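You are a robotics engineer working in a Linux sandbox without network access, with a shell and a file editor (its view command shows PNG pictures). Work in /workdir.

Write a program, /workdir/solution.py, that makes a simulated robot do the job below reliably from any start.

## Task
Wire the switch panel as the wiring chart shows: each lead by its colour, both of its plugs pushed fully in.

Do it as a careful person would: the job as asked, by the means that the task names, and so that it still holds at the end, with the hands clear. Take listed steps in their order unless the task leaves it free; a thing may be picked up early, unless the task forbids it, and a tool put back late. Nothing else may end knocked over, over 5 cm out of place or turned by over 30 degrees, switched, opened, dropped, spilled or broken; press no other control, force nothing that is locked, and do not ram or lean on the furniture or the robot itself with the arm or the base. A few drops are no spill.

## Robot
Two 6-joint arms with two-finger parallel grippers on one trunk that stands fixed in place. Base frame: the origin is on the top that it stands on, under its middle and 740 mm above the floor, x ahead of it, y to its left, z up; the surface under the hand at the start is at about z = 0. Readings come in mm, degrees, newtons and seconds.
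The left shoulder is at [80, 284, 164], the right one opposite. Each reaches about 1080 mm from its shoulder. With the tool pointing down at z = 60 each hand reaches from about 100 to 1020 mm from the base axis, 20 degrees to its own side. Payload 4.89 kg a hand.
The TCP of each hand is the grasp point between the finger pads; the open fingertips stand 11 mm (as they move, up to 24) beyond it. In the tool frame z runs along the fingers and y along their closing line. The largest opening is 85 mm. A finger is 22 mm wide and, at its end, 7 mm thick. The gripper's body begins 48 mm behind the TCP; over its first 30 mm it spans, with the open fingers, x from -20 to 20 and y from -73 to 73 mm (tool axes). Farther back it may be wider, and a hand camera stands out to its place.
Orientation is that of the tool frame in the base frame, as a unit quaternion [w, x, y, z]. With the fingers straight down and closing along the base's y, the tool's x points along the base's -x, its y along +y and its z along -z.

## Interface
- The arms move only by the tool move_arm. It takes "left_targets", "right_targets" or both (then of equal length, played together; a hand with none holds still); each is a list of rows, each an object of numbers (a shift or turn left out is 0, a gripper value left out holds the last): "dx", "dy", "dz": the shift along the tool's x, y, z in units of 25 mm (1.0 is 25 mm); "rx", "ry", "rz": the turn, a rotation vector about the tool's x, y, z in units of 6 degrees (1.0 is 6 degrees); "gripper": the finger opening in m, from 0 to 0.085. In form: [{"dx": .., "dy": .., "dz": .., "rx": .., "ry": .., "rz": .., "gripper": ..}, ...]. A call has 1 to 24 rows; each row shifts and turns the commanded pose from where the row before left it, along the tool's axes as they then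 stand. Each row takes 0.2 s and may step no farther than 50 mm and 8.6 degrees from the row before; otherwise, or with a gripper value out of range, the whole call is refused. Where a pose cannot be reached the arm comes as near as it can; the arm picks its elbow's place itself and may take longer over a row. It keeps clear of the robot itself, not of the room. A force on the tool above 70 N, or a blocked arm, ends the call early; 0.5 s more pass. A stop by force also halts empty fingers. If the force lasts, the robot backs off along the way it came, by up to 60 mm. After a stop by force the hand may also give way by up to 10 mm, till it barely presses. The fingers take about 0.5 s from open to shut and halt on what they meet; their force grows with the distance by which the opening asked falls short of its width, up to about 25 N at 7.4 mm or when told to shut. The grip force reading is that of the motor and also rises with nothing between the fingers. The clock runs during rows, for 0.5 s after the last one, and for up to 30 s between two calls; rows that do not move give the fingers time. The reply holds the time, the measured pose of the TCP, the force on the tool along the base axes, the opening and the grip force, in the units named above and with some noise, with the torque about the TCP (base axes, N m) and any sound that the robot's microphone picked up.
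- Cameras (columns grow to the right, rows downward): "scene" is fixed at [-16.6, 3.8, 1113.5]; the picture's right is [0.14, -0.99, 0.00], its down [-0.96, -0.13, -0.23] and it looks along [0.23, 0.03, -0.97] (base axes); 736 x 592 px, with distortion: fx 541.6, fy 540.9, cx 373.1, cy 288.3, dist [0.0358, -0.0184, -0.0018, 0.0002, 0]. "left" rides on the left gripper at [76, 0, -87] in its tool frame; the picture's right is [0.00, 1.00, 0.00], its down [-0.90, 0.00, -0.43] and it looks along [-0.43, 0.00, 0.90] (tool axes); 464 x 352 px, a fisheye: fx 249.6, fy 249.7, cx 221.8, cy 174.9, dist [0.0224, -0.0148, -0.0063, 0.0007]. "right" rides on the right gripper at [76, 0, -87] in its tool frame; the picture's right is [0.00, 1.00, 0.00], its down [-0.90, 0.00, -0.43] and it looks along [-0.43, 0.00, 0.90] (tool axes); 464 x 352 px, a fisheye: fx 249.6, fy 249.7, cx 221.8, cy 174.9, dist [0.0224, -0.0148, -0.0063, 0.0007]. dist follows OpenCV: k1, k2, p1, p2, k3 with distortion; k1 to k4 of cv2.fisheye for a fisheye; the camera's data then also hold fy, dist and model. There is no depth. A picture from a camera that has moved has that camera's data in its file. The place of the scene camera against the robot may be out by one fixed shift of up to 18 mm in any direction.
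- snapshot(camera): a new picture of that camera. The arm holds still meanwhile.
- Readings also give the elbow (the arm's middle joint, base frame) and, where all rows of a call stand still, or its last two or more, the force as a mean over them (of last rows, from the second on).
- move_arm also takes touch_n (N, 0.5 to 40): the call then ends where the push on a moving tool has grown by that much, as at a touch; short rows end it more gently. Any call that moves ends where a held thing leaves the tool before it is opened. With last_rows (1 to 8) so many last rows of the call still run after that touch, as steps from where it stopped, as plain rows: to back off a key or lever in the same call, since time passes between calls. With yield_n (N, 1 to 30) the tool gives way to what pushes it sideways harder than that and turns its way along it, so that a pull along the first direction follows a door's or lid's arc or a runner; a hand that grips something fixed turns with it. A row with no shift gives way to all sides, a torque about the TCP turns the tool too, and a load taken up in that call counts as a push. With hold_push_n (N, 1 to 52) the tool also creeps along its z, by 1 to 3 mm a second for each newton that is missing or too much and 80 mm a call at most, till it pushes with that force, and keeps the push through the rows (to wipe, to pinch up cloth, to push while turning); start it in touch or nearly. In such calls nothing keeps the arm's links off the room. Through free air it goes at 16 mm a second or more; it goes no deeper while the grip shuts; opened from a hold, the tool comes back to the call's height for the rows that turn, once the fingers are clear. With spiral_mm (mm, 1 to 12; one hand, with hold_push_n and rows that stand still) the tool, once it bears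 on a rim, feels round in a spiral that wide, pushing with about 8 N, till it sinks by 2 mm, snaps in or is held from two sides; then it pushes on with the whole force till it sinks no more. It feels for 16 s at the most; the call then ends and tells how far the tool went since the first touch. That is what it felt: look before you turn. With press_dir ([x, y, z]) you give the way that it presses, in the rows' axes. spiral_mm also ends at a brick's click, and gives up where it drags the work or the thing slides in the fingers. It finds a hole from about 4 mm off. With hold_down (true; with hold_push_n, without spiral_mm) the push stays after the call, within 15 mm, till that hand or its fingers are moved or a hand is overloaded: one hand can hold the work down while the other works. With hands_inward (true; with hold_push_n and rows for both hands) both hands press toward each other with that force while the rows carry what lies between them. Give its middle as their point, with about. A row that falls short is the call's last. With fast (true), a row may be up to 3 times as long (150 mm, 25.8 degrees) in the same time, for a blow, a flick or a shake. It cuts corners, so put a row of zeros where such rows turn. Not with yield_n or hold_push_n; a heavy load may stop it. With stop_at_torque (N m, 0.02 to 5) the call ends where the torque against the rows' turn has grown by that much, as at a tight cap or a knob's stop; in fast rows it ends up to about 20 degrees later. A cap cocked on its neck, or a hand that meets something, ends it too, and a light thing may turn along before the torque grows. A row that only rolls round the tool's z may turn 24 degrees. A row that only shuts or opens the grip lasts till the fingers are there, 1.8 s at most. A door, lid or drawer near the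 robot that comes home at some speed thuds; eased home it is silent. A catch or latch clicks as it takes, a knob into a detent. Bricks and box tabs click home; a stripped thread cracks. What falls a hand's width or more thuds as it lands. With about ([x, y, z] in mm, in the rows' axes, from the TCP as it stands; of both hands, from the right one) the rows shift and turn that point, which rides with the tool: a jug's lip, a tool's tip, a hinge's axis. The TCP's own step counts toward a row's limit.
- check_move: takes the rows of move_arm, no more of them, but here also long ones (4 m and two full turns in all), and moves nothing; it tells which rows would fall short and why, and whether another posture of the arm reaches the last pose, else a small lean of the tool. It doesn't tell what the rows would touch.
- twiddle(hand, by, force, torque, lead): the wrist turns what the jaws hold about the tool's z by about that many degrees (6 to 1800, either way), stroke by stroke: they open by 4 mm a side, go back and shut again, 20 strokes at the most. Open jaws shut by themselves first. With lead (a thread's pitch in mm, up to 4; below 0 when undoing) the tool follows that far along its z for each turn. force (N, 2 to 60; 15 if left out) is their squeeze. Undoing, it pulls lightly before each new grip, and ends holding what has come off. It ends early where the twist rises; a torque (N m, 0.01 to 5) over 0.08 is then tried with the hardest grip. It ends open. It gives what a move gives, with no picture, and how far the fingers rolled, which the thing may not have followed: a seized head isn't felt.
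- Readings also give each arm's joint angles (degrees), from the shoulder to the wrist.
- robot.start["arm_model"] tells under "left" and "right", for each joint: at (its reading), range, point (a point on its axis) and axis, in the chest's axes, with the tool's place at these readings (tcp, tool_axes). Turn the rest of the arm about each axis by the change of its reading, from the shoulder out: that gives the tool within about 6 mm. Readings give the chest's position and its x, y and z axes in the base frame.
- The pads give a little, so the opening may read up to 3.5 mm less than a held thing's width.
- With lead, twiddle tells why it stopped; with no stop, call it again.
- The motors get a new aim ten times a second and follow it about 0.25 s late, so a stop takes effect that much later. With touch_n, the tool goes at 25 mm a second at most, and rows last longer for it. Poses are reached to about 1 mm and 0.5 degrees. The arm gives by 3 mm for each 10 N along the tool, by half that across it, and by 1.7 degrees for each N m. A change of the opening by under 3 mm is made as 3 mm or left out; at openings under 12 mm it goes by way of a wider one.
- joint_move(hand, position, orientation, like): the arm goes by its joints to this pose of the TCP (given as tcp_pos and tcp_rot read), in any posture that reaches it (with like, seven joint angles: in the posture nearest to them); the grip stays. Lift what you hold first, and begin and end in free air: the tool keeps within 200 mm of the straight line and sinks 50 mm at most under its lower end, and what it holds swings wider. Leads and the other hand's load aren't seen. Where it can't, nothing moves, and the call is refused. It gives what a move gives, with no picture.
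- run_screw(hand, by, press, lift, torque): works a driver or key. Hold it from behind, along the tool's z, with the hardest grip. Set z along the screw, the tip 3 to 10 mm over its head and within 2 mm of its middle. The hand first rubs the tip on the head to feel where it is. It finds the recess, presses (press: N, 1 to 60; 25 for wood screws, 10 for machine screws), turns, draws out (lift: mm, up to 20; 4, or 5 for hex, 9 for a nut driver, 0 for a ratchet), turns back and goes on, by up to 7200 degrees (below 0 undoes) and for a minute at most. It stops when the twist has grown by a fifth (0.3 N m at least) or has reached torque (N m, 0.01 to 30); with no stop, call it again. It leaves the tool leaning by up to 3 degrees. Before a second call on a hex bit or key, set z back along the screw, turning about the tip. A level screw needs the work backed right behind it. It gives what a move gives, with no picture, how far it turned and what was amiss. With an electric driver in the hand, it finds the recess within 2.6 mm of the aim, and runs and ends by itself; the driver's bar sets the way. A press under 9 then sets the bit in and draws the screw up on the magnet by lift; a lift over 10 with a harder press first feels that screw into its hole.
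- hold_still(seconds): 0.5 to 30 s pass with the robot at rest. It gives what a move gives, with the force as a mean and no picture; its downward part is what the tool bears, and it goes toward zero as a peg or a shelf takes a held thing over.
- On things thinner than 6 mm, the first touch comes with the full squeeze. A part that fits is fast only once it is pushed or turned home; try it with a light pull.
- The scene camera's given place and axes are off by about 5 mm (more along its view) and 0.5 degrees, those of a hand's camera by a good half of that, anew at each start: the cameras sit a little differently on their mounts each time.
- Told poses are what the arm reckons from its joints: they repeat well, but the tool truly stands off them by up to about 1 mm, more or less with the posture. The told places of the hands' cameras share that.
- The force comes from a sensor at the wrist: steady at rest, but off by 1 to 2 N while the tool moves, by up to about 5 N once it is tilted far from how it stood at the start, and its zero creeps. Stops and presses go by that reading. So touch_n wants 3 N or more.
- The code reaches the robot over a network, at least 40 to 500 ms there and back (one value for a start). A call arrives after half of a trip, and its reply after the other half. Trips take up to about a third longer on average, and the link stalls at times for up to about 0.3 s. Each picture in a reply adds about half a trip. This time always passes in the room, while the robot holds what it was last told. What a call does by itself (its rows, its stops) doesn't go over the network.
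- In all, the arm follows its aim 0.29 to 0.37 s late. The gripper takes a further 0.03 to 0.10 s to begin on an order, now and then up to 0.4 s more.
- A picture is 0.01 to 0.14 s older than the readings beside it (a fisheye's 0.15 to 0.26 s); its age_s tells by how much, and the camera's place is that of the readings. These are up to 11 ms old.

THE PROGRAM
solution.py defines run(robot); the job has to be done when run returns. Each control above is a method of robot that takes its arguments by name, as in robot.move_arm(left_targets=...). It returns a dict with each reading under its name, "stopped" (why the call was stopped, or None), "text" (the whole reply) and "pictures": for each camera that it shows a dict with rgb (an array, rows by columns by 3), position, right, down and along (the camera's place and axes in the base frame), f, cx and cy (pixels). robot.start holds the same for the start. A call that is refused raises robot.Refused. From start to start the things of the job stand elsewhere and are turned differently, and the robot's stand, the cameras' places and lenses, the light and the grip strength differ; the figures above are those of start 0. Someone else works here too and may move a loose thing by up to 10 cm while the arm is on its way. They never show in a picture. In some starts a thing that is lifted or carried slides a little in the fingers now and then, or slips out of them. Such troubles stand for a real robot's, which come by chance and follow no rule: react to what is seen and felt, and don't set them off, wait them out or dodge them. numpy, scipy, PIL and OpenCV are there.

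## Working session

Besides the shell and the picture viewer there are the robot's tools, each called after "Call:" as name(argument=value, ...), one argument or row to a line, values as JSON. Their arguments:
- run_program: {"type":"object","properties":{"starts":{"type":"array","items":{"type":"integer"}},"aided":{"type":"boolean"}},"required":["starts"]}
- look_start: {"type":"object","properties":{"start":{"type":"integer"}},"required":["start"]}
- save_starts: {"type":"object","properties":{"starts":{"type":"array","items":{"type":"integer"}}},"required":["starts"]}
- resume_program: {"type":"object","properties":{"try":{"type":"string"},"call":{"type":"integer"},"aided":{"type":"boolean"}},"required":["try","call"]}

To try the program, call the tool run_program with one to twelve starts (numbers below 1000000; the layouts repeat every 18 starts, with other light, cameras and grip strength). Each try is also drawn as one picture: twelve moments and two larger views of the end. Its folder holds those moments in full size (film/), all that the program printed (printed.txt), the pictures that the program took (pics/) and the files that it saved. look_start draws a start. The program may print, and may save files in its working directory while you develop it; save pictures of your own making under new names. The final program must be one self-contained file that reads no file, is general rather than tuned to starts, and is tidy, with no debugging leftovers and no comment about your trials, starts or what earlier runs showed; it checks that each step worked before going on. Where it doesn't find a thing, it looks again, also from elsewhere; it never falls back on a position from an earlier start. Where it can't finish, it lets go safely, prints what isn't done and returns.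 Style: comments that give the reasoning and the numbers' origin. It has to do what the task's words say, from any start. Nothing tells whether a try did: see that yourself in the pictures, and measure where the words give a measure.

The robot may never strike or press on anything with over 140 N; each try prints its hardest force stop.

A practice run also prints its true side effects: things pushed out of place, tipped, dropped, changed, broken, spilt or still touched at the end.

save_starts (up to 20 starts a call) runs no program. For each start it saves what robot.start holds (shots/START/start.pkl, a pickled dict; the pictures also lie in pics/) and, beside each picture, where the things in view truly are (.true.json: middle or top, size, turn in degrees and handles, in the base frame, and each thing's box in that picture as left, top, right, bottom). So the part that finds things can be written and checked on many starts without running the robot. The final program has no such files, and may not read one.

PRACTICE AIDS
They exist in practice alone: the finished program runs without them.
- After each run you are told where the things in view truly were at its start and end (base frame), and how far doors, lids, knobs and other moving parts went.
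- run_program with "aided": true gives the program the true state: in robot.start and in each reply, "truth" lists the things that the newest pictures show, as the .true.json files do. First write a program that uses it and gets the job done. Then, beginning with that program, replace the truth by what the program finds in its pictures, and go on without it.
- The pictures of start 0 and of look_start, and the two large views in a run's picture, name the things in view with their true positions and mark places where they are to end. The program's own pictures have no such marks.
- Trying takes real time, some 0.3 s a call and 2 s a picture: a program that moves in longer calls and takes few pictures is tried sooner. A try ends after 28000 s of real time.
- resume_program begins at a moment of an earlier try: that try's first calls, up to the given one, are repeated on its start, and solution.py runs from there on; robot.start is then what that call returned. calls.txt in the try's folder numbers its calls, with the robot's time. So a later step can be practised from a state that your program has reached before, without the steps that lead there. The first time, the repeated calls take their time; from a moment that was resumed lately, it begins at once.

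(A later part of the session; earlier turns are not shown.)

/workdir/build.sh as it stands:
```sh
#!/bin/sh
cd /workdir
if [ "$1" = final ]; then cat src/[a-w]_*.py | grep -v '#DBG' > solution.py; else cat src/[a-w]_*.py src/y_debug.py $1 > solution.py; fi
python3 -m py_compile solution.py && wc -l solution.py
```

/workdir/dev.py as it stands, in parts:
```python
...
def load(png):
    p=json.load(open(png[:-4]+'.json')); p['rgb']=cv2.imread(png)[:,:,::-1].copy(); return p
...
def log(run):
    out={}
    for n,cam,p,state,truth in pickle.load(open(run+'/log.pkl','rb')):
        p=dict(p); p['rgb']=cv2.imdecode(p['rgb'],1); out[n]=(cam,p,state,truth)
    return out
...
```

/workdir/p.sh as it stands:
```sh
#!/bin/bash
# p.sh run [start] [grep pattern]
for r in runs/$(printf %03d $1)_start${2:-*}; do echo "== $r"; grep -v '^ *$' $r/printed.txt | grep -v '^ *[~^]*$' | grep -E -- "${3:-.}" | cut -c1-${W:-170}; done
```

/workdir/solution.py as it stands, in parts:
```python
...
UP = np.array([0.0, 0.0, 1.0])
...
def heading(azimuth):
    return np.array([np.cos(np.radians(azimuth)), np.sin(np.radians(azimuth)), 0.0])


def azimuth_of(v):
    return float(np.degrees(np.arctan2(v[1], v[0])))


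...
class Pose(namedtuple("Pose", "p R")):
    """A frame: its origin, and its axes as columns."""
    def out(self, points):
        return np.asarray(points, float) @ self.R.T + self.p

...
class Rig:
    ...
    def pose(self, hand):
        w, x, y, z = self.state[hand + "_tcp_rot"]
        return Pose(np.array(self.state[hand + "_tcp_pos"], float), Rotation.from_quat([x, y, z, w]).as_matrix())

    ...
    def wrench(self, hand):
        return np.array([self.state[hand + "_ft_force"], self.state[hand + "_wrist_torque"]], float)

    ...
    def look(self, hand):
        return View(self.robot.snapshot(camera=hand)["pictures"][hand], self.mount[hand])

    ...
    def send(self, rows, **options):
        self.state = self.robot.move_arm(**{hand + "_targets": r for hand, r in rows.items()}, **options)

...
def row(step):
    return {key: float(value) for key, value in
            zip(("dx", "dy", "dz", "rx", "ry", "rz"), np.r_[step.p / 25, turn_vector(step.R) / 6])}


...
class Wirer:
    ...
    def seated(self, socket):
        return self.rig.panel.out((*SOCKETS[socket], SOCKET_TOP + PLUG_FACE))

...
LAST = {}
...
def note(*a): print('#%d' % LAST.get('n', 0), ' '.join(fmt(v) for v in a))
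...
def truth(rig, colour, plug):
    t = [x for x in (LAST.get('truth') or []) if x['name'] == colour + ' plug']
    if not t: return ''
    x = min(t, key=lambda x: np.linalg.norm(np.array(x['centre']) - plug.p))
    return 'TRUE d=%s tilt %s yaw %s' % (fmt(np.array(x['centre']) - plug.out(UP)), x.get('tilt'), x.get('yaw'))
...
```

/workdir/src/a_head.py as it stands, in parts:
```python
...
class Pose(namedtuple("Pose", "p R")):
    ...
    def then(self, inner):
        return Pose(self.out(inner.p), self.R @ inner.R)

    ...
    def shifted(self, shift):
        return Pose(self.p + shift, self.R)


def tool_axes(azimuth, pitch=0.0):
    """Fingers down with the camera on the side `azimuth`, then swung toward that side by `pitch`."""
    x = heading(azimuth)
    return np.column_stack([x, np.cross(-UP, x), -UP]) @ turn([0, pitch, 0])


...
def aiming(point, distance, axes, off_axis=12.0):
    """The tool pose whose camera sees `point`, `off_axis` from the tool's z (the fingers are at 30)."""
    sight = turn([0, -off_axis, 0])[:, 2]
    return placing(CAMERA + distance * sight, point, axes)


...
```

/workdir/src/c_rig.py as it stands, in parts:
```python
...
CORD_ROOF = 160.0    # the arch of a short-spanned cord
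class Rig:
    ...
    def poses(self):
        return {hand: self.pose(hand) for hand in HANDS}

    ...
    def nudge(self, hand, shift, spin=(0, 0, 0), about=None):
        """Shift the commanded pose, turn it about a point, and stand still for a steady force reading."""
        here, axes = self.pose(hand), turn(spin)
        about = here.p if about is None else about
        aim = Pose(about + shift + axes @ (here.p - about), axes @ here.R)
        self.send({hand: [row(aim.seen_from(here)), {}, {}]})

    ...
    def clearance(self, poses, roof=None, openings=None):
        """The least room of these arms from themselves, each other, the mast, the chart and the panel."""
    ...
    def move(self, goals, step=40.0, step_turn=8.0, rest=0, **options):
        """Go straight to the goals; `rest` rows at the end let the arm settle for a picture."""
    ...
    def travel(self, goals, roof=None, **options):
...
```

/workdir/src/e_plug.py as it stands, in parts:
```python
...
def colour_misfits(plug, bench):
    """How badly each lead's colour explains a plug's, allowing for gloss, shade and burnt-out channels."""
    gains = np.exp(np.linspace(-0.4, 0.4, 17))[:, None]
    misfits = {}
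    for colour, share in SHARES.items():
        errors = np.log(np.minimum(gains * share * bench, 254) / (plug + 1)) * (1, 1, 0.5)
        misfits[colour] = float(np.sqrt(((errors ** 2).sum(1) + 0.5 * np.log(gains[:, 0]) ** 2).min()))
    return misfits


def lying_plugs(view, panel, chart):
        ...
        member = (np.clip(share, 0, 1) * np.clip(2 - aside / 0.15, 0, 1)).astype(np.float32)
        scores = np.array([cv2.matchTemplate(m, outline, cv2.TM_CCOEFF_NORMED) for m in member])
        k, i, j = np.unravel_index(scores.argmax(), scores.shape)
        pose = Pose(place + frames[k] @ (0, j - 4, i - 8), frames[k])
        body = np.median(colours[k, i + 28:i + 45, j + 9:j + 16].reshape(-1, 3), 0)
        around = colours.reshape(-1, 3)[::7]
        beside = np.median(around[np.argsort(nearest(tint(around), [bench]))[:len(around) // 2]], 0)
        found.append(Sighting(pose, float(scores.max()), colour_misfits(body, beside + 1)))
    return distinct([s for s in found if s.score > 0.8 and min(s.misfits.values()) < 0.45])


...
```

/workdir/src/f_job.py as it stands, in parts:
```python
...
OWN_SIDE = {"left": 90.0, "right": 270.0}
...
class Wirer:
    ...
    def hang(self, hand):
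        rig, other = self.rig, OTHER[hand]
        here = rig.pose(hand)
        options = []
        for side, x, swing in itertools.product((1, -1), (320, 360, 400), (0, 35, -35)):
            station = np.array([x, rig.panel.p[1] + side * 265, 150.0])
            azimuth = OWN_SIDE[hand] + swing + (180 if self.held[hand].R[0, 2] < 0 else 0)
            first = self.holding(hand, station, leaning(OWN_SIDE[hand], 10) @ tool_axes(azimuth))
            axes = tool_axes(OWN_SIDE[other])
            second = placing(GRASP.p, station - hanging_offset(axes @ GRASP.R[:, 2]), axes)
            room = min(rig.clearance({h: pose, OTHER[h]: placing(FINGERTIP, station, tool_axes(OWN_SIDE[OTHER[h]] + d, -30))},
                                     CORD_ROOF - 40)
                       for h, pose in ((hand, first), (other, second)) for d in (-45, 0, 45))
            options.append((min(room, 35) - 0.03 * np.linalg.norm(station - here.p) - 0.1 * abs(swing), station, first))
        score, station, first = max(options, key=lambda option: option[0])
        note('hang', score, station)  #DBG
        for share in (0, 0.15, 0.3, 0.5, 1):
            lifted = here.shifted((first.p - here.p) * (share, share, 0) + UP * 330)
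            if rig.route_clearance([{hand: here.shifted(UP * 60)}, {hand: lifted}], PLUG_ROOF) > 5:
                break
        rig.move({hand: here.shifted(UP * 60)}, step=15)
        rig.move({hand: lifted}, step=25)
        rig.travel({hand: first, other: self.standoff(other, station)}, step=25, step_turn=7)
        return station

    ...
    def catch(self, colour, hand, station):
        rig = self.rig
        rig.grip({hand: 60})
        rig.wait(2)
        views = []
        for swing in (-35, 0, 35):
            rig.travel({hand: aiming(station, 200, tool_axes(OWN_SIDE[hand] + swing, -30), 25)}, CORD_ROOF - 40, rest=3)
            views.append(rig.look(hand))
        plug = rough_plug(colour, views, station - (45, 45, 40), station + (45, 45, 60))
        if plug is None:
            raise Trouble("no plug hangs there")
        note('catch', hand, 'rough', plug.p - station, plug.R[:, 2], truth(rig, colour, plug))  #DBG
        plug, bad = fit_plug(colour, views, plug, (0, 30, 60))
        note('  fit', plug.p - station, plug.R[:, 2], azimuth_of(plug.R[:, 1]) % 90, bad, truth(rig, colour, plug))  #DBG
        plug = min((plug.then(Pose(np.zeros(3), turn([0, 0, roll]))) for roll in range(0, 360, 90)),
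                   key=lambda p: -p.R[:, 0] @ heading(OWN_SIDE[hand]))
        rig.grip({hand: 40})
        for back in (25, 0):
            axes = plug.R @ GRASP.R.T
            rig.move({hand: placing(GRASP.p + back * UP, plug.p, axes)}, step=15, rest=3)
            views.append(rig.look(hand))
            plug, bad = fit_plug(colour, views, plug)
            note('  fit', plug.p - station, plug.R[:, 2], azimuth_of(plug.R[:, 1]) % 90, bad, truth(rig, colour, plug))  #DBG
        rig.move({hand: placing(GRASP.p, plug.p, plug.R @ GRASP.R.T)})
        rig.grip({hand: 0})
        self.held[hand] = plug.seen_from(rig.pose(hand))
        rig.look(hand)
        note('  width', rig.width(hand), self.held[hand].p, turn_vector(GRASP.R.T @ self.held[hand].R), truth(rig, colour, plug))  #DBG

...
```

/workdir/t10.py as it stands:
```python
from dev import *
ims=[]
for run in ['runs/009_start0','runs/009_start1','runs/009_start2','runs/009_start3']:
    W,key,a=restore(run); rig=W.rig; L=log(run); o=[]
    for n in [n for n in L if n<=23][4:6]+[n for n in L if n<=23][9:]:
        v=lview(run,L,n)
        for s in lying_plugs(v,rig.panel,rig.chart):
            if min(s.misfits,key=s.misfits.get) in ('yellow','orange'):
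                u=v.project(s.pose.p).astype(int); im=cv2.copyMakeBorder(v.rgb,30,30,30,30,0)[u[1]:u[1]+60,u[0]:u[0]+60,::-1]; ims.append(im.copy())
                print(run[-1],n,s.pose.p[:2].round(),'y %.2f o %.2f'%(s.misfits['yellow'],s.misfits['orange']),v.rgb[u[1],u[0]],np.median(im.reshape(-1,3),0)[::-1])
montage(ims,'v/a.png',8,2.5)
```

View /workdir/v/a.png

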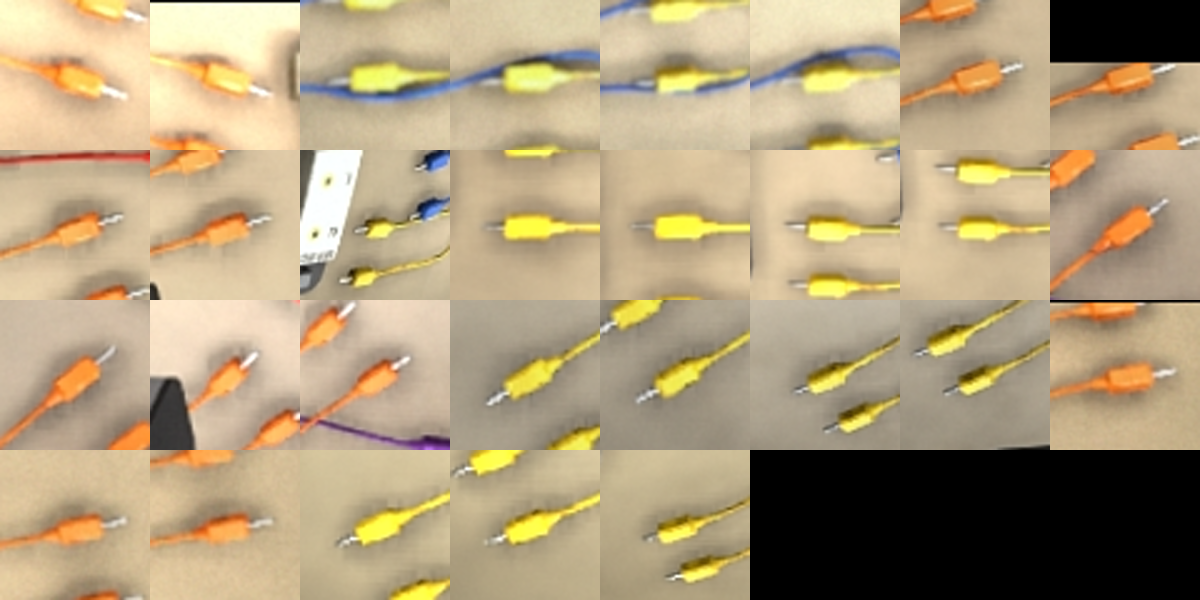

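```bash
cd /workdir; python3 - <<'E'
f='/workdir/src/e_plug.py'; s=open(f).read()
s=s.replace('''        errors = np.log(np.minimum(gains * share * bench, 254) / (plug + 1)) * (1, 1, 0.5)
        misfits[colour] = float(np.sqrt(((errors ** 2).sum(1) + 0.5 * np.log(gains[:, 0]) ** 2).min()))''','''        red, green, blue = np.log((np.minimum(gains * share * bench, 254) + 30) / (plug + 30)).T
        # Hue is far surer than brightness, so the ratio of red to green counts most.
        errors = [2.5 * (red - green), 0.6 * (blue - green), green, 0.5 * np.log(gains[:, 0])]
        misfits[colour] = float(np.linalg.norm(errors, axis=0).min())''').replace("np.linspace(-0.4, 0.4, 17)","np.linspace(-0.6, 0.4, 41)").replace("min(s.misfits.values()) < 0.45","min(s.misfits.values()) < 0.6")
open(f,'w').write(s)
f='/workdir/src/f_job.py'; s=open(f).read()
s=s.replace('''        for swing in (-35, 0, 35):
            rig.travel({hand: aiming(station, 200, tool_axes(OWN_SIDE[hand] + swing, -30), 25)}, CORD_ROOF - 40, rest=3)
''','''        fans = [[aiming(station, 190, tool_axes(OWN_SIDE[hand] + middle + swing, -30), 25) for swing in (-32, 32, 0)]
                for middle in (0, -15, 15, -30, 30)]
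        for stance in max(fans, key=lambda fan: min(15, *(rig.clearance({**rig.poses(), hand: p}, CORD_ROOF - 40) for p in fan))):
            rig.travel({hand: stance}, CORD_ROOF - 40, rest=3)
''').replace("min(room, 35) - 0.03","min(room, 60) - 0.05")
open(f,'w').write(s)
E
python3 t10.py | cut -c1-36 | paste - - -; ./build.sh
```

```text
0 11 [ 307. -250.] y 0.27 o 0.04 [25	0 11 [ 266. -237.] y 0.26 o 0.09 [25	0 13 [ 304. -250.] y 0.89 o 0.21 [23
0 13 [ 262. -238.] y 0.72 o 0.16 [25	0 21 [320. 250.] y 0.14 o 0.19 [242 	0 21 [276. 245.] y 0.16 o 0.18 [237 
0 23 [276. 246.] y 0.12 o 0.11 [255 	0 23 [318. 250.] y 0.17 o 0.14 [216 	1 11 [ 273. -281.] y 0.63 o 0.06 [23
1 11 [ 231. -294.] y 0.63 o 0.06 [23	1 13 [ 229. -294.] y 0.57 o 0.05 [25	1 13 [ 271. -281.] y 0.62 o 0.07 [25
1 13 [359. 175.] y 0.15 o 0.20 [230 	1 21 [403. 174.] y 0.05 o 0.30 [255 	1 21 [359. 175.] y 0.07 o 0.31 [255 
1 23 [359. 175.] y 0.08 o 0.13 [255 	1 23 [402. 174.] y 0.04 o 0.18 [255 	2 11 [ 344. -268.] y 0.91 o 0.10 [25
2 11 [ 311. -297.] y 0.84 o 0.12 [25	2 13 [ 311. -295.] y 0.47 o 0.05 [25	2 13 [ 344. -267.] y 0.50 o 0.04 [25
2 21 [433. 228.] y 0.06 o 0.30 [240 	2 21 [471. 250.] y 0.10 o 0.38 [244 	2 23 [432. 229.] y 0.13 o 0.35 [180 
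2 23 [468. 251.] y 0.25 o 0.47 [105 	3 11 [ 266. -222.] y 0.66 o 0.03 [24	3 13 [ 221. -231.] y 0.66 o 0.05 [25
3 13 [ 264. -221.] y 0.61 o 0.06 [25	3 21 [456. 225.] y 0.01 o 0.25 [255 	3 21 [497. 242.] y 0.02 o 0.29 [255 
3 23 [456. 226.] y 0.16 o 0.34 [172 	3 23 [496. 244.] y 0.30 o 0.49 [137 	
1039 solution.py
```

Call:
run_program(
  starts=[0,1,2,4],
  aided=true,
)

```text
start 0: the program ran to its end; ended at 124 s after 64 calls; force stops 0; side effects: sp brown a is still touched; sp brown lead is still touched; picture: runs/010_start0/film.png
truly, at the start (base frame, mm): brown lead middle [98.0, 196.0, 3.0]; brown plug middle [97.0, 110.0, 6.0], turned -73.0 degrees; brown plug middle [139.0, 121.0, 6.0], turned -81.0 degrees; red lead middle [101.0, -234.0, 3.0]; red plug middle [89.0, -149.0, 6.0], turned -97.0 degrees; red plug middle [133.0, -154.0, 6.0], turned -95.0 degrees; blue lead middle [296.0, 257.0, 5.0]; blue plug middle [286.0, 173.0, 6.0], turned -161.0 degrees; blue plug middle [330.0, 181.0, 6.0], turned 1.0 degrees; orange lead middle [266.0, -320.0, 3.0]; orange plug middle [266.0, -234.0, 6.0], turned -111.0 degrees; orange plug middle [309.0, -246.0, 6.0], turned -107.0 degrees; yellow lead middle [291.0, 326.0, 3.0]; yellow plug middle [276.0, 242.0, 6.0], turned -80.0 degrees; yellow plug middle [320.0, 246.0, 6.0], turned -137.0 degrees; purple lead middle [428.0, -370.0, 3.0]
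truly, at the end (base frame, mm): brown lead middle [307.0, 215.0, 291.0]; brown plug middle [321.0, 186.0, 366.0], turned -90.0 degrees; brown plug middle [312.0, 217.0, 148.0], turned 134.0 degrees; red lead middle [101.0, -234.0, 3.0]; red plug middle [89.0, -149.0, 6.0], turned -97.0 degrees; red plug middle [133.0, -154.0, 6.0], turned -95.0 degrees; blue lead middle [296.0, 257.0, 5.0]; blue plug middle [286.0, 173.0, 6.0], turned -161.0 degrees; blue plug middle [330.0, 181.0, 6.0], turned 1.0 degrees; orange lead middle [266.0, -320.0, 3.0]; orange plug middle [266.0, -234.0, 6.0], turned -111.0 degrees; orange plug middle [309.0, -246.0, 6.0], turned -107.0 degrees; yellow lead middle [291.0, 326.0, 3.0]; yellow plug middle [276.0, 242.0, 6.0], turned -80.0 degrees; yellow plug middle [320.0, 246.0, 6.0], turned -137.0 degrees; purple lead middle [428.0, -370.0, 3.0]

start 1: the program ran to its end; ended at 571 s after 379 calls; force stops 0; side effects: sp purple b is still touched; picture: runs/010_start1/film.png
truly, at the start (base frame, mm): brown lead middle [144.0, 189.0, 3.0]; brown plug middle [119.0, 107.0, 6.0], turned -89.0 degrees; brown plug middle [163.0, 106.0, 6.0], turned -97.0 degrees; red lead middle [169.0, -315.0, 3.0]; red plug middle [149.0, -232.0, 6.0], turned -92.0 degrees; red plug middle [193.0, -233.0, 6.0], turned -90.0 degrees; blue lead middle [312.0, 312.0, 3.0]; blue plug middle [308.0, 226.0, 6.0], turned -76.0 degrees; blue plug middle [351.0, 235.0, 6.0], turned -81.0 degrees; orange lead middle [276.0, -364.0, 3.0]; orange plug middle [230.0, -292.0, 6.0], turned -78.0 degrees; orange plug middle [272.0, -279.0, 6.0], turned -74.0 degrees; yellow lead middle [383.0, 254.0, 3.0]; yellow plug middle [359.0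, 171.0, 6.0], turned -98.0 degrees; yellow plug middle [403.0, 171.0, 6.0], turned -97.0 degrees; purple lead middle [464.0, -377.0, 3.0]
truly, at the end (base frame, mm): brown lead middle [322.0, 36.0, 90.0]; brown plug middle [303.0, 82.0, 48.0], turned 90.0 degrees; brown plug middle [263.0, 31.0, 41.0], turned -130.0 degrees; red lead middle [169.0, -315.0, 3.0]; red plug middle [149.0, -232.0, 6.0], turned -92.0 degrees; red plug middle [193.0, -233.0, 6.0], turned -90.0 degrees; blue lead middle [296.0, -78.0, 51.0]; blue plug middle [341.0, -87.0, 43.0], turned 0.0 degrees; blue plug middle [372.0, -32.0, 29.0], turned 94.0 degrees; orange lead middle [276.0, -364.0, 3.0]; orange plug middle [230.0, -292.0, 6.0], turned -78.0 degrees; orange plug middle [272.0, -279.0, 6.0], turned -74.0 degrees; yellow lead middle [313.0, -93.0, 59.0]; yellow plug middle [263.0, -105.0, 41.0], turned 179.0 degrees; yellow plug middle [313.0, -144.0, 45.0], turned -65.0 degrees; purple lead middle [403.0, 225.0, 193.0]

start 2: the program ran to its end; ended at 109 s after 62 calls; force stops 0; side effects: sp brown a is still touched; picture: runs/010_start2/film.png
truly, at the start (base frame, mm): brown lead middle [95.0, 240.0, 3.0]; brown plug middle [118.0, 157.0, 6.0], turned -95.0 degrees; red lead middle [194.0, -311.0, 3.0]; red plug middle [219.0, -229.0, 6.0], turned -122.0 degrees; red plug middle [256.0, -252.0, 6.0], turned -120.0 degrees; blue lead middle [190.0, 257.0, 3.0]; blue plug middle [173.0, 173.0, 6.0], turned -84.0 degrees; blue plug middle [217.0, 176.0, 6.0], turned -89.0 degrees; orange lead middle [378.0, -345.0, 3.0]; orange plug middle [309.0, -294.0, 6.0], turned -43.0 degrees; orange plug middle [343.0, -266.0, 6.0], turned -54.0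 degrees; yellow lead middle [413.0, 307.0, 3.0]; yellow plug middle [437.0, 225.0, 6.0], turned -60.0 degrees; yellow plug middle [475.0, 247.0, 6.0], turned -65.0 degrees; purple lead middle [406.0, -318.0, 4.0]; purple plug middle [398.0, -231.0, 6.0], turned -38.0 degrees
truly, at the end (base frame, mm): brown lead middle [304.0, 224.0, 294.0]; brown plug middle [320.0, 187.0, 366.0], turned -90.0 degrees; brown plug middle [309.0, 233.0, 151.0], turned 132.0 degrees; red lead middle [194.0, -311.0, 3.0]; red plug middle [219.0, -229.0, 6.0], turned -122.0 degrees; red plug middle [256.0, -252.0, 6.0], turned -120.0 degrees; blue lead middle [190.0, 257.0, 3.0]; blue plug middle [173.0, 173.0, 6.0], turned -84.0 degrees; blue plug middle [217.0, 176.0, 6.0], turned -89.0 degrees; orange lead middle [378.0, -345.0, 3.0]; orange plug middle [309.0, -294.0, 6.0], turned -43.0 degrees; orange plug middle [343.0, -266.0, 6.0], turned -54.0 degrees; yellow lead middle [413.0, 307.0, 3.0]; yellow plug middle [437.0, 225.0, 6.0], turned -60.0 degrees; yellow plug middle [475.0, 247.0, 6.0], turned -65.0 degrees; purple lead middle [406.0, -318.0, 4.0]

start 4: the program ran to its end; ended at 760 s after 549 calls; force stops 0; side effects: sp orange b is still touched; sp orange lead is still touched; picture: runs/010_start4/film.png
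truly, at the start (base frame, mm): brown lead middle [144.0, 199.0, 3.0]; brown plug middle [164.0, 115.0, 6.0], turned -96.0 degrees; red lead middle [230.0, -316.0, 3.0]; red plug middle [219.0, -231.0, 6.0], turned -98.0 degrees; red plug middle [263.0, -237.0, 6.0], turned -96.0 degrees; blue lead middle [303.0, 311.0, 3.0]; blue plug middle [287.0, 227.0, 6.0], turned -84.0 degrees; blue plug middle [330.0, 230.0, 6.0], turned -89.0 degrees; orange lead middle [343.0, -314.0, 3.0]; orange plug middle [310.0, -234.0, 6.0], turned -88.0 degrees; orange plug middle [354.0, -228.0, 6.0], turned -84.0 degrees; yellow lead middle [405.0, 259.0, 3.0]; yellow plug middle [412.0, 174.0, 6.0], turned -72.0 degrees; yellow plug middle [453.0, 188.0, 6.0], turned -76.0 degrees; purple lead middle [427.0, -349.0, 3.0]; purple plug middle [395.0, -269.0, 6.0], turned -89.0 degrees
truly, at the end (base frame, mm): brown lead middle [333.0, 41.0, 73.0]; brown plug middle [303.0, 82.0, 45.0], turned 91.0 degrees; brown plug middle [263.0, 31.0, 41.0], turned -131.0 degrees; red lead middle [305.0, -51.0, 83.0]; red plug middle [264.0, -7.0, 45.0], turned 25.0 degrees; red plug middle [341.0, -11.0, 42.0], turned 179.0 degrees; blue lead middle [308.0, -7.0, 77.0]; blue plug middle [341.0, -87.0, 41.0], turned 0.0 degrees; blue plug middle [341.0, 82.0, 41.0], turned 90.0 degrees; orange lead middle [380.0, 277.0, 291.0]; orange plug middle [381.0, 287.0, 148.0], turned 159.0 degrees; orange plug middle [361.0, 284.0, 365.0], turned -91.0 degrees; yellow lead middle [255.0, -127.0, 49.0]; yellow plug middle [313.0, -144.0, 41.0], turned -65.0 degrees; yellow plug middle [256.0, -48.0, 43.0], turned 161.0 degrees; purple lead middle [360.0, -52.0, 57.0]
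```

```bash
cd /workdir; ./p.sh 10 '[02]' 'width|Trouble:|rough|in catch'; W=150 ./p.sh 10 1 | grep -v ' fit ' | sed -n '1,75p'
```

```text
== runs/010_start0
#29   width 12.10
#41 catch right rough [5.0 -2.5 2.5] [0.10 -0.03 -0.99] TRUE d=[-1.1 1.2 -0.5] tilt 3 yaw -74.0
#49   width 12.10 [1.3 0.7 20.1] [-0.09 0.09 -0.14] TRUE d=[0.88 0.36 -0.95] tilt 3 yaw -77.0
#60 catch left rough [-5.0 -20.0 0.0] [-0.44 -0.60 -0.67] TRUE d=[2.4 8.3 -0.3] tilt 14 yaw 132.0
  File "solution.py", line 878, in catch
<run_path>.Trouble: the left hand fell short
== runs/010_start2
#29   width 12.00
#41 catch right rough [2.5 -2.5 0.0] [0.03 -0.10 -0.99] TRUE d=[1.5 1.3 -1.0] tilt 3 yaw -74.0
#49   width 12.00 [0.6 0.6 19.4] [-0.52 -0.11 0.21] TRUE d=[0.71 -0.29 0.87] tilt 3 yaw -75.0
#60 catch left rough [-10.0 0.0 5.0] [0.03 -0.10 -0.99] TRUE d=[-1.0 -2.2 -3.0] tilt 11 yaw 132.0
  File "solution.py", line 878, in catch
<run_path>.Trouble: the left hand fell short
== runs/010_start1
#23 sightings (blu blu bro bro ora ora pur pur red red yel yel)
#23 pick brown left 23.62 [118.5 111.0 6.0] 90.00
#26   moved [0.00 0.50 0.00]
#29   width 11.80
#29 hang 36.19 [320.0 235.0 150.0]
#41 catch right rough [-10.0 -2.5 5.0] [-0.07 -0.08 -0.99] TRUE d=[1.1 2.6 -2.0] tilt 3 yaw -108.0
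#49   width 11.80 [1.2 0.8 20.4] [0.31 0.26 0.31] TRUE d=[0.37 0.24 0.19] tilt 4 yaw -108.0
#49 swap 24.42
#61 catch left rough [12.5 -5.0 2.5] [-0.04 -0.20 -0.98] TRUE d=[0.5 -0.8 -1.5] tilt 13 yaw 49.0
#69   width 11.80 [1.1 0.3 19.3] [-0.14 -0.18 -0.07] TRUE d=[-0.11 0.29 -0.00] tilt 13 yaw 48.0
#69 carry 20.00 {'left': 'MAINS L', 'right': 'SWITCH 1'} (90.08 -130.18) 34.90
#73 plug_in left MAINS L (MAINS L MAINS N SWITCH 1) [-0.37 0.86 -0.50 0.98 -0.20 0.66] TRUE d=[-0.01 0.36 -0.47] tilt 3 yaw 90.0
#78     [1.1 0.4 13.3] [1.00 -0.40 1.00] [-62.7 34.9 -19.3] False
#79     [1.5 0.4 11.7] [2.5 -0.6 1.7] [-108.0 -52.1 26.3] False
#80     [1.3 0.3 10.3] [0.6 0.7 5.7] [-86.6 -70.6 35.1] False
#81     [0.9 0.6 8.7] [2.8 -1.2 6.3] [-19.9 1.8 12.4] False
#82     [1.1 0.4 7.2] [0.7 -0.4 9.6] [-62.9 -38.8 33.1] False
#83     [1.2 0.7 7.2] [-0.7 1.5 14.0] [20.2 -17.9 18.1] False
#84     [1.1 0.6 7.1] [-2.6 0.7 19.6] [25.1 -34.3 16.0] False
#85     [1.0 0.6 7.0] [-1.1 0.5 21.8] [4.6 7.3 1.0] False
#86     [1.0 0.6 7.0] [-1.4 0.7 25.1] [39.2 -5.9 4.1] False
#87   in TRUE d=[1.1 1.2 4.8] tilt 5 yaw 90.0
#89 plug_in right SWITCH 1 (SWITCH 1 SWITCH 2 BOARD L) [0.44 -0.35 -0.31 -0.71 0.07 -0.55] TRUE d=[1.00 0.20 -0.61] tilt 1 yaw -130.0
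#94     [0.0 -0.2 13.2] [0.6 1.2 0.2] [-27.3 48.9 -1.7] False
#95     [-0.1 0.9 11.6] [-0.2 2.7 1.4] [-20.4 -21.4 -15.9] False
#96     [-0.4 1.1 10.5] [-0.5 0.6 4.3] [-14.2 -7.4 -26.7] False
#97     [-0.1 1.0 9.8] [-0.6 0.0 5.6] [-47.0 4.3 -24.0] False
#98     [-0.1 0.9 6.7] [-0.7 0.0 5.2] [65.7 -29.5 -24.6] False
#99     [-0.2 0.9 6.1] [0.3 1.6 8.5] [61.0 59.3 33.0] False
#100     [-0.3 0.6 5.7] [-0.2 1.3 11.2] [-50.1 -5.2 -58.7] False
#101     [-0.3 0.5 5.0] [-1.3 -1.1 14.6] [-53.0 41.9 -33.2] False
#102     [0.1 0.7 3.9] [0.0 -1.4 17.5] [-78.7 -29.3 -42.7] False
#103     [-0.2 1.1 0.1] [-0.6 1.9 11.4] [-26.5 22.5 -34.3] True
#104     [-0.3 1.0 0.0] [-1.9 -1.7 16.7] [-0.2 10.0 -42.7] False
#105     [-0.3 1.1 0.1] [0.6 -3.0 18.7] [40.3 46.3 -29.1] False
#106     [-0.29 0.99 -0.03] [-1.7 0.4 23.3] [-27.0 -36.3 -13.5] False
#107   in TRUE d=[0.5 0.7 -2.2] tilt 1 yaw -130.0
#115 pick yellow left 28.51 [359.5 175.5 6.0] -90.00
#120   moved [0.5 -1.0 0.0]
#123   width 11.80
#123 hang 45.04 [400.0 235.0 150.0]
#135 catch right rough [-2.5 -2.5 2.5] [-0.10 0.01 -0.99] TRUE d=[1.6 0.5 -1.5] tilt 3 yaw -104.0
#143   width 11.80 [0.6 -0.4 19.6] [0.35 -0.21 0.03] TRUE d=[0.35 0.25 -0.59] tilt 3 yaw -103.0
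#143 swap 62.08
#154 catch left rough [10.0 -7.5 0.0] [-0.04 -0.20 -0.98] TRUE d=[1.0 -0.3 2.0] tilt 13 yaw 51.0
#162   width 11.80 [0.3 0.1 19.4] [0.31 -0.21 -0.35] TRUE d=[-0.13 0.54 -0.24] tilt 13 yaw 47.0
#162 carry 22.50 {'left': 'CUT-OUT 2', 'right': 'MOTOR A'} (179.82 -65.20) 27.87
#167 plug_in left CUT-OUT 2 (MOTOR A BOARD M1 MOTOR B) [0.5 0.1 0.8 1.3 1.0 -0.1] TRUE d=[-0.72 0.32 0.27] tilt 0 yaw 179.0
#172     [-0.3 -0.5 12.6] [0.60 0.00 0.30] [9.8 59.6 10.5] False
#173     [0.2 -0.2 10.9] [1.8 1.4 1.7] [9.4 -77.3 -12.1] False
#174     [0.5 -0.0 10.1] [0.8 0.8 3.2] [75.5 -58.0 23.1] False
#175     [0.3 -0.2 9.2] [0.0 0.5 6.8] [95.5 32.3 45.4] False
#176     [0.4 -0.2 6.6] [0.5 0.1 4.7] [143.4 11.9 49.4] False
#177     [0.3 -0.7 6.1] [0.4 3.3 9.0] [41.4 -32.3 20.3] False
#178     [0.3 -0.8 5.6] [-0.2 3.5 13.1] [9.5 32.6 17.6] False
#179     [0.3 -0.6 4.7] [-1.4 1.4 15.4] [59.0 -88.4 25.2] False
#180     [0.0 -0.7 4.3] [-1.7 2.7 19.7] [-6.6 29.2 11.4] False
#181     [-0.1 -0.7 3.9] [-1.4 2.9 21.7] [-13.5 104.3 9.4] False
#182     [-0.0 -0.7 3.7] [-1.4 4.1 22.1] [-148.6 -48.3 -51.3] False
#183     [0.27 -0.35 0.98] [1.3 -2.3 14.7] [92.4 -11.1 42.5] True
#184     [0.40 -0.21 -0.20] [1.9 0.2 16.5] [-49.4 81.4 19.7] False
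#185     [0.50 -0.17 -0.26] [-0.9 3.0 22.0] [-60.1 68.8 12.5] False
#186     [0.56 -0.08 -0.28] [0.7 0.1 23.0] [-24.4 6.1 -10.5] False
#187   in TRUE d=[-0.5 0.0 -2.2] tilt 1 yaw 179.0
#189 plug_in right MOTOR A (MOTOR A MOTOR B BOARD N) [-0.62 0.40 -0.40 0.37 -0.42 0.86] TRUE d=[0.6 -0.3 -1.3] tilt 2 yaw -65.0
#194     [0.2 -0.2 14.1] [0.5 -1.3 3.4] [10.6 10.0 -10.7] False
#195     [0.7 -0.7 12.2] [1.4 -2.4 4.0] [50.3 144.8 42.3] False
#196     [1.2 -0.9 11.1] [0.3 -1.3 6.7] [73.1 89.7 16.4] False
#197     [1.3 -1.0 8.9] [-0.2 -0.9 6.3] [76.2 118.6 13.3] False
#198     [1.5 -1.0 8.1] [-0.4 1.0 11.2] [-31.5 111.5 41.6] False
#199     [1.7 -1.1 7.9] [-2.8 -0.5 17.0] [0.9 44.9 19.1] False
#200     [1.4 -1.0 7.0] [-2.1 -1.6 20.7] [40.8 78.5 30.3] False
#201     [1.5 -1.1 7.0] [-3.5 2.8 23.6] [-195.7 -26.9 91.6] False
#202     [1.5 -0.7 6.7] [-2.0 0.8 23.1] [-76.8 -5.5 56.1] False
```

```bash
cd /workdir; cat > q.py <<'E'
import sys,re,glob
for r in sorted(glob.glob(f'runs/{int(sys.argv[1]):03d}_start*')):
    print(r); cur=None
    for l in open(r+'/printed.txt'):
        if 'plug_in ' in l and l[0]=='#': cur=[' '.join(l.split()[:1]+l.split()[2:5]),l[l.find('TRUE')+5:].strip().split('yaw')[0]]; prof=[]
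        elif cur and re.match(r'#\d+ +\[',l):
            v=re.findall(r'\[([^\]]*)\]',l); prof.append('%.0f:%.0f'%(float(v[0].split()[2]),float(v[1].split()[2]))+('*' if 'True' in l else ''))
        elif cur and '  in ' in l: print(' ',*cur,'>',l[l.find('TRUE')+5:].strip().split('yaw')[0],' '.join(prof)); cur=None
E
python3 q.py 10; ./p.sh 10 '[14]' 'Trouble:|STOP|heard|carry'
```

```text
runs/010_start0
runs/010_start1
  #73 left MAINS L d=[-0.01 0.36 -0.47] tilt 3  > d=[1.1 1.2 4.8] tilt 5  13:1 12:2 10:6 9:6 7:10 7:14 7:20 7:22 7:25
  #89 right SWITCH 1 d=[1.00 0.20 -0.61] tilt 1  > d=[0.5 0.7 -2.2] tilt 1  13:0 12:1 10:4 10:6 7:5 6:8 6:11 5:15 4:18 0:11* 0:17 0:19 -0:23
  #167 left CUT-OUT 2 d=[-0.72 0.32 0.27] tilt 0  > d=[-0.5 0.0 -2.2] tilt 1  13:0 11:2 10:3 9:7 7:5 6:9 6:13 5:15 4:20 4:22 4:22 1:15* -0:16 -0:22 -0:23
  #189 right MOTOR A d=[0.6 -0.3 -1.3] tilt 2  > d=[1.7 -0.3 1.8] tilt 3  14:3 12:4 11:7 9:6 8:11 8:17 7:21 7:24 7:23 7:23 6:21 6:23 6:22 6:22 6:25 6:26 6:25 6:22 5:25 5:26
  #275 left MAINS N d=[31.4 -112.8 -48.4] tilt 71  > d=[31.7 -113.0 -15.2] tilt 71  13:0 11:0 9:0 7:-1 5:0 3:-0 1:0 -1:-0 -1:5 -1:8 -1:15 -2:20 -2:23 -2:25 -2:22 -2:25 -2:24 -2:24 -2:24 -2:24 -2:23 -2:23
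  #304 right BOARD N d=[0.3 -0.1 -1.0] tilt 1  > d=[0.67 -0.69 -0.17] tilt 2  13:1 12:3 11:6 8:5 8:7 7:11 6:13 5:18 4:18 3:20 2:22 2:24 2:23* 2:24
runs/010_start2
runs/010_start4
  #73 left MAINS L d=[0.7 0.1 -2.1] tilt 1  > d=[0.9 1.6 1.2] tilt 2  14:1 12:3 11:4 9:6 7:8 7:15 7:18 7:21 7:24 6:24 6:19 5:22
  #92 right SWITCH 1 d=[0.7 -0.0 -1.8] tilt 1  > d=[0.1 -0.0 -2.8] tilt 0  13:1 12:3 10:3 9:4 7:4 6:8 6:11 4:10 2:12* 1:14 1:19 1:21 1:24 1:24
  #170 left CUT-OUT 2 d=[2.5 -0.0 -1.7] tilt 1  > d=[1.9 -0.0 11.2] tilt 2  15:4 15:8 15:12 15:16 15:20 15:23 15:24
  #184 right MOTOR A d=[0.3 0.8 -1.2] tilt 1  > d=[-0.6 1.0 -2.8] tilt 1  13:0 11:1 10:4 8:3 6:5 5:8 4:11 3:10 0:11* 0:17 0:23 0:22 0:22 0:24
  #262 left MAINS N d=[-0.1 -0.8 -1.8] tilt 2  > d=[1.0 0.8 -2.8] tilt 0  13:1 12:1 10:5 9:4 7:6 6:10 6:12 5:16 2:12* 1:17 1:20 1:26 1:25 1:25
  #283 right BOARD N d=[0.0 0.6 -1.9] tilt 2  > d=[-0.1 0.2 -2.8] tilt 0  14:3 12:2 11:6 8:5 7:6 7:12 6:18 6:19 5:21 5:22 2:15* 1:19 1:22 1:22
  #362 left BOARD M2 d=[9.9 -171.1 -3.7] tilt 1  > in 14:2 14:7 11:2 9:3 8:6 7:10 6:13 4:12 1:11* 1:17 1:20 1:24
  #381 right MOTOR B plug_in right MOTOR B (MOTOR B) [0.27 -0.32] > in 13:4 11:4 10:4 10:11 9:15 8:18 8:22 7:21 7:21 5:19 3:17* 3:22 3:24
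  #459 left SWITCH 2 d=[0.4 1.2 -1.3] tilt 1  > d=[-0.2 0.4 1.2] tilt 3  14:2 12:2 10:4 9:6 7:6 6:8 6:14 6:17 5:22 5:22 5:21 5:23
  #478 right BOARD L d=[0.37 0.66 -0.39] tilt 1  > d=[-0.2 -0.8 -2.8] tilt 2  14:-1 12:-1 10:2 9:4 7:3 6:6 5:9 4:13 2:13 1:15* 0:21 0:21 0:23 0:24 0:24 -0:24 -0:23
== runs/010_start1
#69 carry 20.00 {'left': 'MAINS L', 'right': 'SWITCH 1'} (90.08 -130.18) 34.90
#162 carry 22.50 {'left': 'CUT-OUT 2', 'right': 'MOTOR A'} (179.82 -65.20) 27.87
#269 carry 25.00 {'left': 'MAINS N', 'right': 'BOARD N'} (89.96 -0.04) 70.71
#377 carry 25.00 {'left': 'BOARD M2', 'right': 'MOTOR B'} (-0.05 -90.05) 70.45
#379       STOP stopped in row 4 (right hand): the held thing left the tool; the commanded pose is now the measured one
    for hand, socket in self.carry(colour).items():
  File "solution.py", line 929, in carry
<run_path>.Trouble: stopped in row 4 (right hand): the held thing left the tool; the commanded pose is now the measured one
== runs/010_start4
#69 carry 20.00 {'left': 'MAINS L', 'right': 'SWITCH 1'} (90.06 -130.10) 34.77
#165 carry 22.50 {'left': 'CUT-OUT 2', 'right': 'MOTOR A'} (-179.91 -65.05) 27.16
#257 carry 25.00 {'left': 'MAINS N', 'right': 'BOARD N'} (89.75 0.20) 52.49
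#357 carry 25.00 {'left': 'BOARD M2', 'right': 'MOTOR B'} (-0.08 -90.11) 67.95
#454 carry 22.50 {'left': 'SWITCH 2', 'right': 'BOARD L'} (-155.12 -0.12) 34.96
<run_path>.Trouble: the right hand fell short
```

```bash
cd /workdir; cat > res.py <<'E'
# res.py run:start call < code  : build a solution.py that resumes there (W, rig, args are given)
import sys,pickle,os,textwrap
r,s=sys.argv[1].split(':'); run=f'runs/{int(r):03d}_start{s}'; M=pickle.load(open(run+'/marks.pkl','rb')); n=int(sys.argv[2])
key=max([k for k in M if k[0]<=n],key=lambda k:k[0]); print('mark',key)
open('/tmp/res_tail.py','w').write(f'''

from numpy import array, float64, float32
def _run(robot):
    w, r, args, model = {M[key][0]}
    robot.start['arm_model'] = model
    LAST['n'] = {n}; LAST['state'] = robot.start
    W = Wirer(robot); vars(W).update(w); rig = W.rig; vars(rig).update(r)
'''+textwrap.indent(sys.stdin.read(),'    '))
os.system('./build.sh /tmp/res_tail.py')
E
python3 res.py 10:1 77 <<'E'
colour,hand,socket=args; seat=W.seated(socket)
zero=rig.wrench(hand)
def rep(t): note(t, rig.state['time_s'], rig.pose(hand).out(W.held[hand].p)-seat, (rig.wrench(hand)-zero)[0], 'snap' in rig.state['text'])
rep('hover')
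R=rig.pose(hand).R; down=R.T@-UP; out=R.T@heading(azimuth_of(R[:,0]))
def rows(offs): return [row(Pose(d,np.eye(3))) for d in np.diff(np.vstack([np.zeros(3),offs]),axis=0)]
rig.send({hand:rows([down*d for d in np.linspace(1.5,9,6)])+[{},{}]}); rep('in')
for k in range(5):
    f=(rig.wrench(hand)-zero)[0][2]; d=np.clip((24-f)/4,0,5)
    w=[0,0,1,2,1,0,-1,-2,-1,0,0,0]
    rig.send({hand:rows([down*d*min(1,(i+1)/2)+out*a for i,a in enumerate(w)])}); rep('wig')
    rig.look(hand); note(truth(rig,colour,Pose(seat,np.eye(3))))
print(rig.state['text'])
E
```

```text
1092 solution.py
mark (72, 'plug_in')
```

Call:
resume_program(
  try="010_start1",
  call=77,
  aided=true,
)

```text
start 1: the program ran to its end; ended at 153 s after 11 calls; force stops 0; side effects: sp brown a is still touched; sp brown b is still touched; picture: runs/011_start1/film.png
truly, at the start (base frame, mm): brown lead middle [144.0, 189.0, 3.0]; brown plug middle [119.0, 107.0, 6.0], turned -89.0 degrees; brown plug middle [163.0, 106.0, 6.0], turned -97.0 degrees; red lead middle [169.0, -315.0, 3.0]; red plug middle [149.0, -232.0, 6.0], turned -92.0 degrees; red plug middle [193.0, -233.0, 6.0], turned -90.0 degrees; blue lead middle [312.0, 312.0, 3.0]; blue plug middle [308.0, 226.0, 6.0], turned -76.0 degrees; blue plug middle [351.0, 235.0, 6.0], turned -81.0 degrees; orange lead middle [276.0, -364.0, 3.0]; orange plug middle [230.0, -292.0, 6.0], turned -78.0 degrees; orange plug middle [272.0, -279.0, 6.0], turned -74.0 degrees; yellow lead middle [383.0, 254.0, 3.0]; yellow plug middle [359.0, 171.0, 6.0], turned -98.0 degrees; yellow plug middle [403.0, 171.0, 6.0], turned -97.0 degrees; purple lead middle [464.0, -377.0, 3.0]
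truly, at the end (base frame, mm): brown lead middle [324.0, 43.0, 108.0]; brown plug middle [303.0, 82.0, 41.0], turned 90.0 degrees; brown plug middle [264.0, 31.0, 76.0], turned -130.0 degrees; red lead middle [169.0, -315.0, 3.0]; red plug middle [149.0, -232.0, 6.0], turned -92.0 degrees; red plug middle [193.0, -233.0, 6.0], turned -90.0 degrees; blue lead middle [312.0, 312.0, 3.0]; blue plug middle [308.0, 226.0, 6.0], turned -76.0 degrees; blue plug middle [351.0, 235.0, 6.0], turned -81.0 degrees; orange lead middle [276.0, -364.0, 3.0]; orange plug middle [230.0, -292.0, 6.0], turned -78.0 degrees; orange plug middle [272.0, -279.0, 6.0], turned -74.0 degrees; yellow lead middle [383.0, 254.0, 3.0]; yellow plug middle [359.0, 171.0, 6.0], turned -98.0 degrees; yellow plug middle [403.0, 171.0, 6.0], turned -97.0 degrees; purple lead middle [464.0, -377.0, 3.0]
```

```bash
cd /workdir; ls runs | tail -2; ./p.sh 11 | head -24
```

```text
010_start4
011_start1
== runs/011_start1
#77 hover 134.10 [0.5 1.3 15.0] [0.00 0.00 0.00] False
#78 in 136.40 [1.1 1.1 7.6] [1.6 -0.7 5.4] False
#79 wig 139.60 [1.1 0.8 5.4] [-0.2 0.1 12.2] False
#80 TRUE d=[0.7 1.1 2.8] tilt 3 yaw 90.0
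#81 wig 142.90 [0.9 0.5 3.1] [0.0 -0.3 14.3] False
#82 TRUE d=[0.7 1.1 -0.2] tilt 3 yaw 90.0
#83 wig 146.10 [1.1 0.4 0.6] [-0.5 -0.3 15.8] True
#84 TRUE d=[0.7 1.1 -2.2] tilt 2 yaw 90.0
#85 wig 149.30 [1.1 0.3 0.5] [-1.6 0.5 21.7] False
#86 TRUE d=[0.7 0.1 -2.2] tilt 2 yaw 90.0
#87 wig 152.60 [1.1 0.2 0.5] [-1.7 0.2 21.5] False
#88 TRUE d=[0.7 0.1 -2.2] tilt 1 yaw 90.0
time_s: 152.6
left_tcp_pos: [303.1, 90.9, 59.9]
left_tcp_rot: [0.184, 0.684, 0.682, -0.184]
left_ft_force: [-1.2, 1.2, 21.4]
left_mean force: [-1.08, 1.27, 21.7]
left_wrist_torque: [-0.25, 0.08, -0.05]
left_gripper_width: 11.8
left_gripper_force: 27.1
left_joint angles: [15.7, -1.6, 0.0, 150.4, 157.7, 61.1, -72.2]
left_elbow: [47.0, 416.1, 588.9]
right_tcp_pos: [257.6, 23.4, 95.6]
```

```bash
cd /workdir; python3 res.py 10:1 77 <<'E'
colour,hand,socket=args; seat=W.seated(socket)
zero=rig.wrench(hand)
def rep(t): note(t, rig.state['time_s'], rig.pose(hand).out(W.held[hand].p)-seat, (rig.wrench(hand)-zero)[0], 'snap' in rig.state['text'])
def tr(): rig.look(hand); note('      ',truth(rig,colour,rig.pose(hand).then(W.held[hand])))
R=rig.pose(hand).R; down=R.T@-UP; out=R.T@heading(azimuth_of(R[:,0])); side=np.array([0,1.,0]); home=rig.pose(hand)
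def rows(offs): return [row(Pose(d,np.eye(3))) for d in np.diff(np.vstack([np.zeros(3),offs]),axis=0)]
for off in ((0,0),(0,-2.5),(1.5,-1.2),(0,1.0),(-2,-1.2)):
    for _ in range(2): rig.move({hand:home.shifted(np.r_[off,0])},step=5)
    rep('hover')
    rig.send({hand:rows([down*d for d in np.linspace(1.5,8,6)])+[{},{}]}); rep('in')
    for k in range(2):
        w=[(0,0)]+[(1.5*np.sin(t),0.8*np.sin(t*0.5)) for t in np.arange(1,17)*np.pi/4]+[(0,0)]*2
        rig.send({hand:rows([out*a+side*b for a,b in w])},hold_push_n=22,press_dir=list(down)); rep('wig')
        if k==0: print([l for l in rig.state['text'].splitlines() if not l.startswith(('left_','right_','chest','time'))])
    tr()
    fs=[]
    for k in range(8): rig.nudge(hand,UP*3); fs.append((rig.wrench(hand)-zero)[0][2])
    note('pull',np.array(fs)); tr()
E
```

```text
1097 solution.py
mark (72, 'plug_in')
```

Call:
resume_program(
  try="010_start1",
  call=77,
  aided=true,
)

```text
start 1: the program ran to its end; ended at 256 s after 75 calls; force stops 0; side effects: sp brown a is still touched; sp brown b is still touched; picture: runs/012_start1/film.png
truly, at the start (base frame, mm): brown lead middle [144.0, 189.0, 3.0]; brown plug middle [119.0, 107.0, 6.0], turned -89.0 degrees; brown plug middle [163.0, 106.0, 6.0], turned -97.0 degrees; red lead middle [169.0, -315.0, 3.0]; red plug middle [149.0, -232.0, 6.0], turned -92.0 degrees; red plug middle [193.0, -233.0, 6.0], turned -90.0 degrees; blue lead middle [312.0, 312.0, 3.0]; blue plug middle [308.0, 226.0, 6.0], turned -76.0 degrees; blue plug middle [351.0, 235.0, 6.0], turned -81.0 degrees; orange lead middle [276.0, -364.0, 3.0]; orange plug middle [230.0, -292.0, 6.0], turned -78.0 degrees; orange plug middle [272.0, -279.0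, 6.0], turned -74.0 degrees; yellow lead middle [383.0, 254.0, 3.0]; yellow plug middle [359.0, 171.0, 6.0], turned -98.0 degrees; yellow plug middle [403.0, 171.0, 6.0], turned -97.0 degrees; purple lead middle [464.0, -377.0, 3.0]
truly, at the end (base frame, mm): brown lead middle [323.0, 39.0, 121.0]; brown plug middle [301.0, 82.0, 71.0], turned 90.0 degrees; brown plug middle [264.0, 31.0, 76.0], turned -130.0 degrees; red lead middle [169.0, -315.0, 3.0]; red plug middle [149.0, -232.0, 6.0], turned -92.0 degrees; red plug middle [193.0, -233.0, 6.0], turned -90.0 degrees; blue lead middle [312.0, 312.0, 3.0]; blue plug middle [308.0, 226.0, 6.0], turned -76.0 degrees; blue plug middle [351.0, 235.0, 6.0], turned -81.0 degrees; orange lead middle [276.0, -364.0, 3.0]; orange plug middle [230.0, -292.0, 6.0], turned -78.0 degrees; orange plug middle [272.0, -279.0, 6.0], turned -74.0 degrees; yellow lead middle [383.0, 254.0, 3.0]; yellow plug middle [359.0, 171.0, 6.0], turned -98.0 degrees; yellow plug middle [403.0, 171.0, 6.0], turned -97.0 degrees; purple lead middle [464.0, -377.0, 3.0]
```

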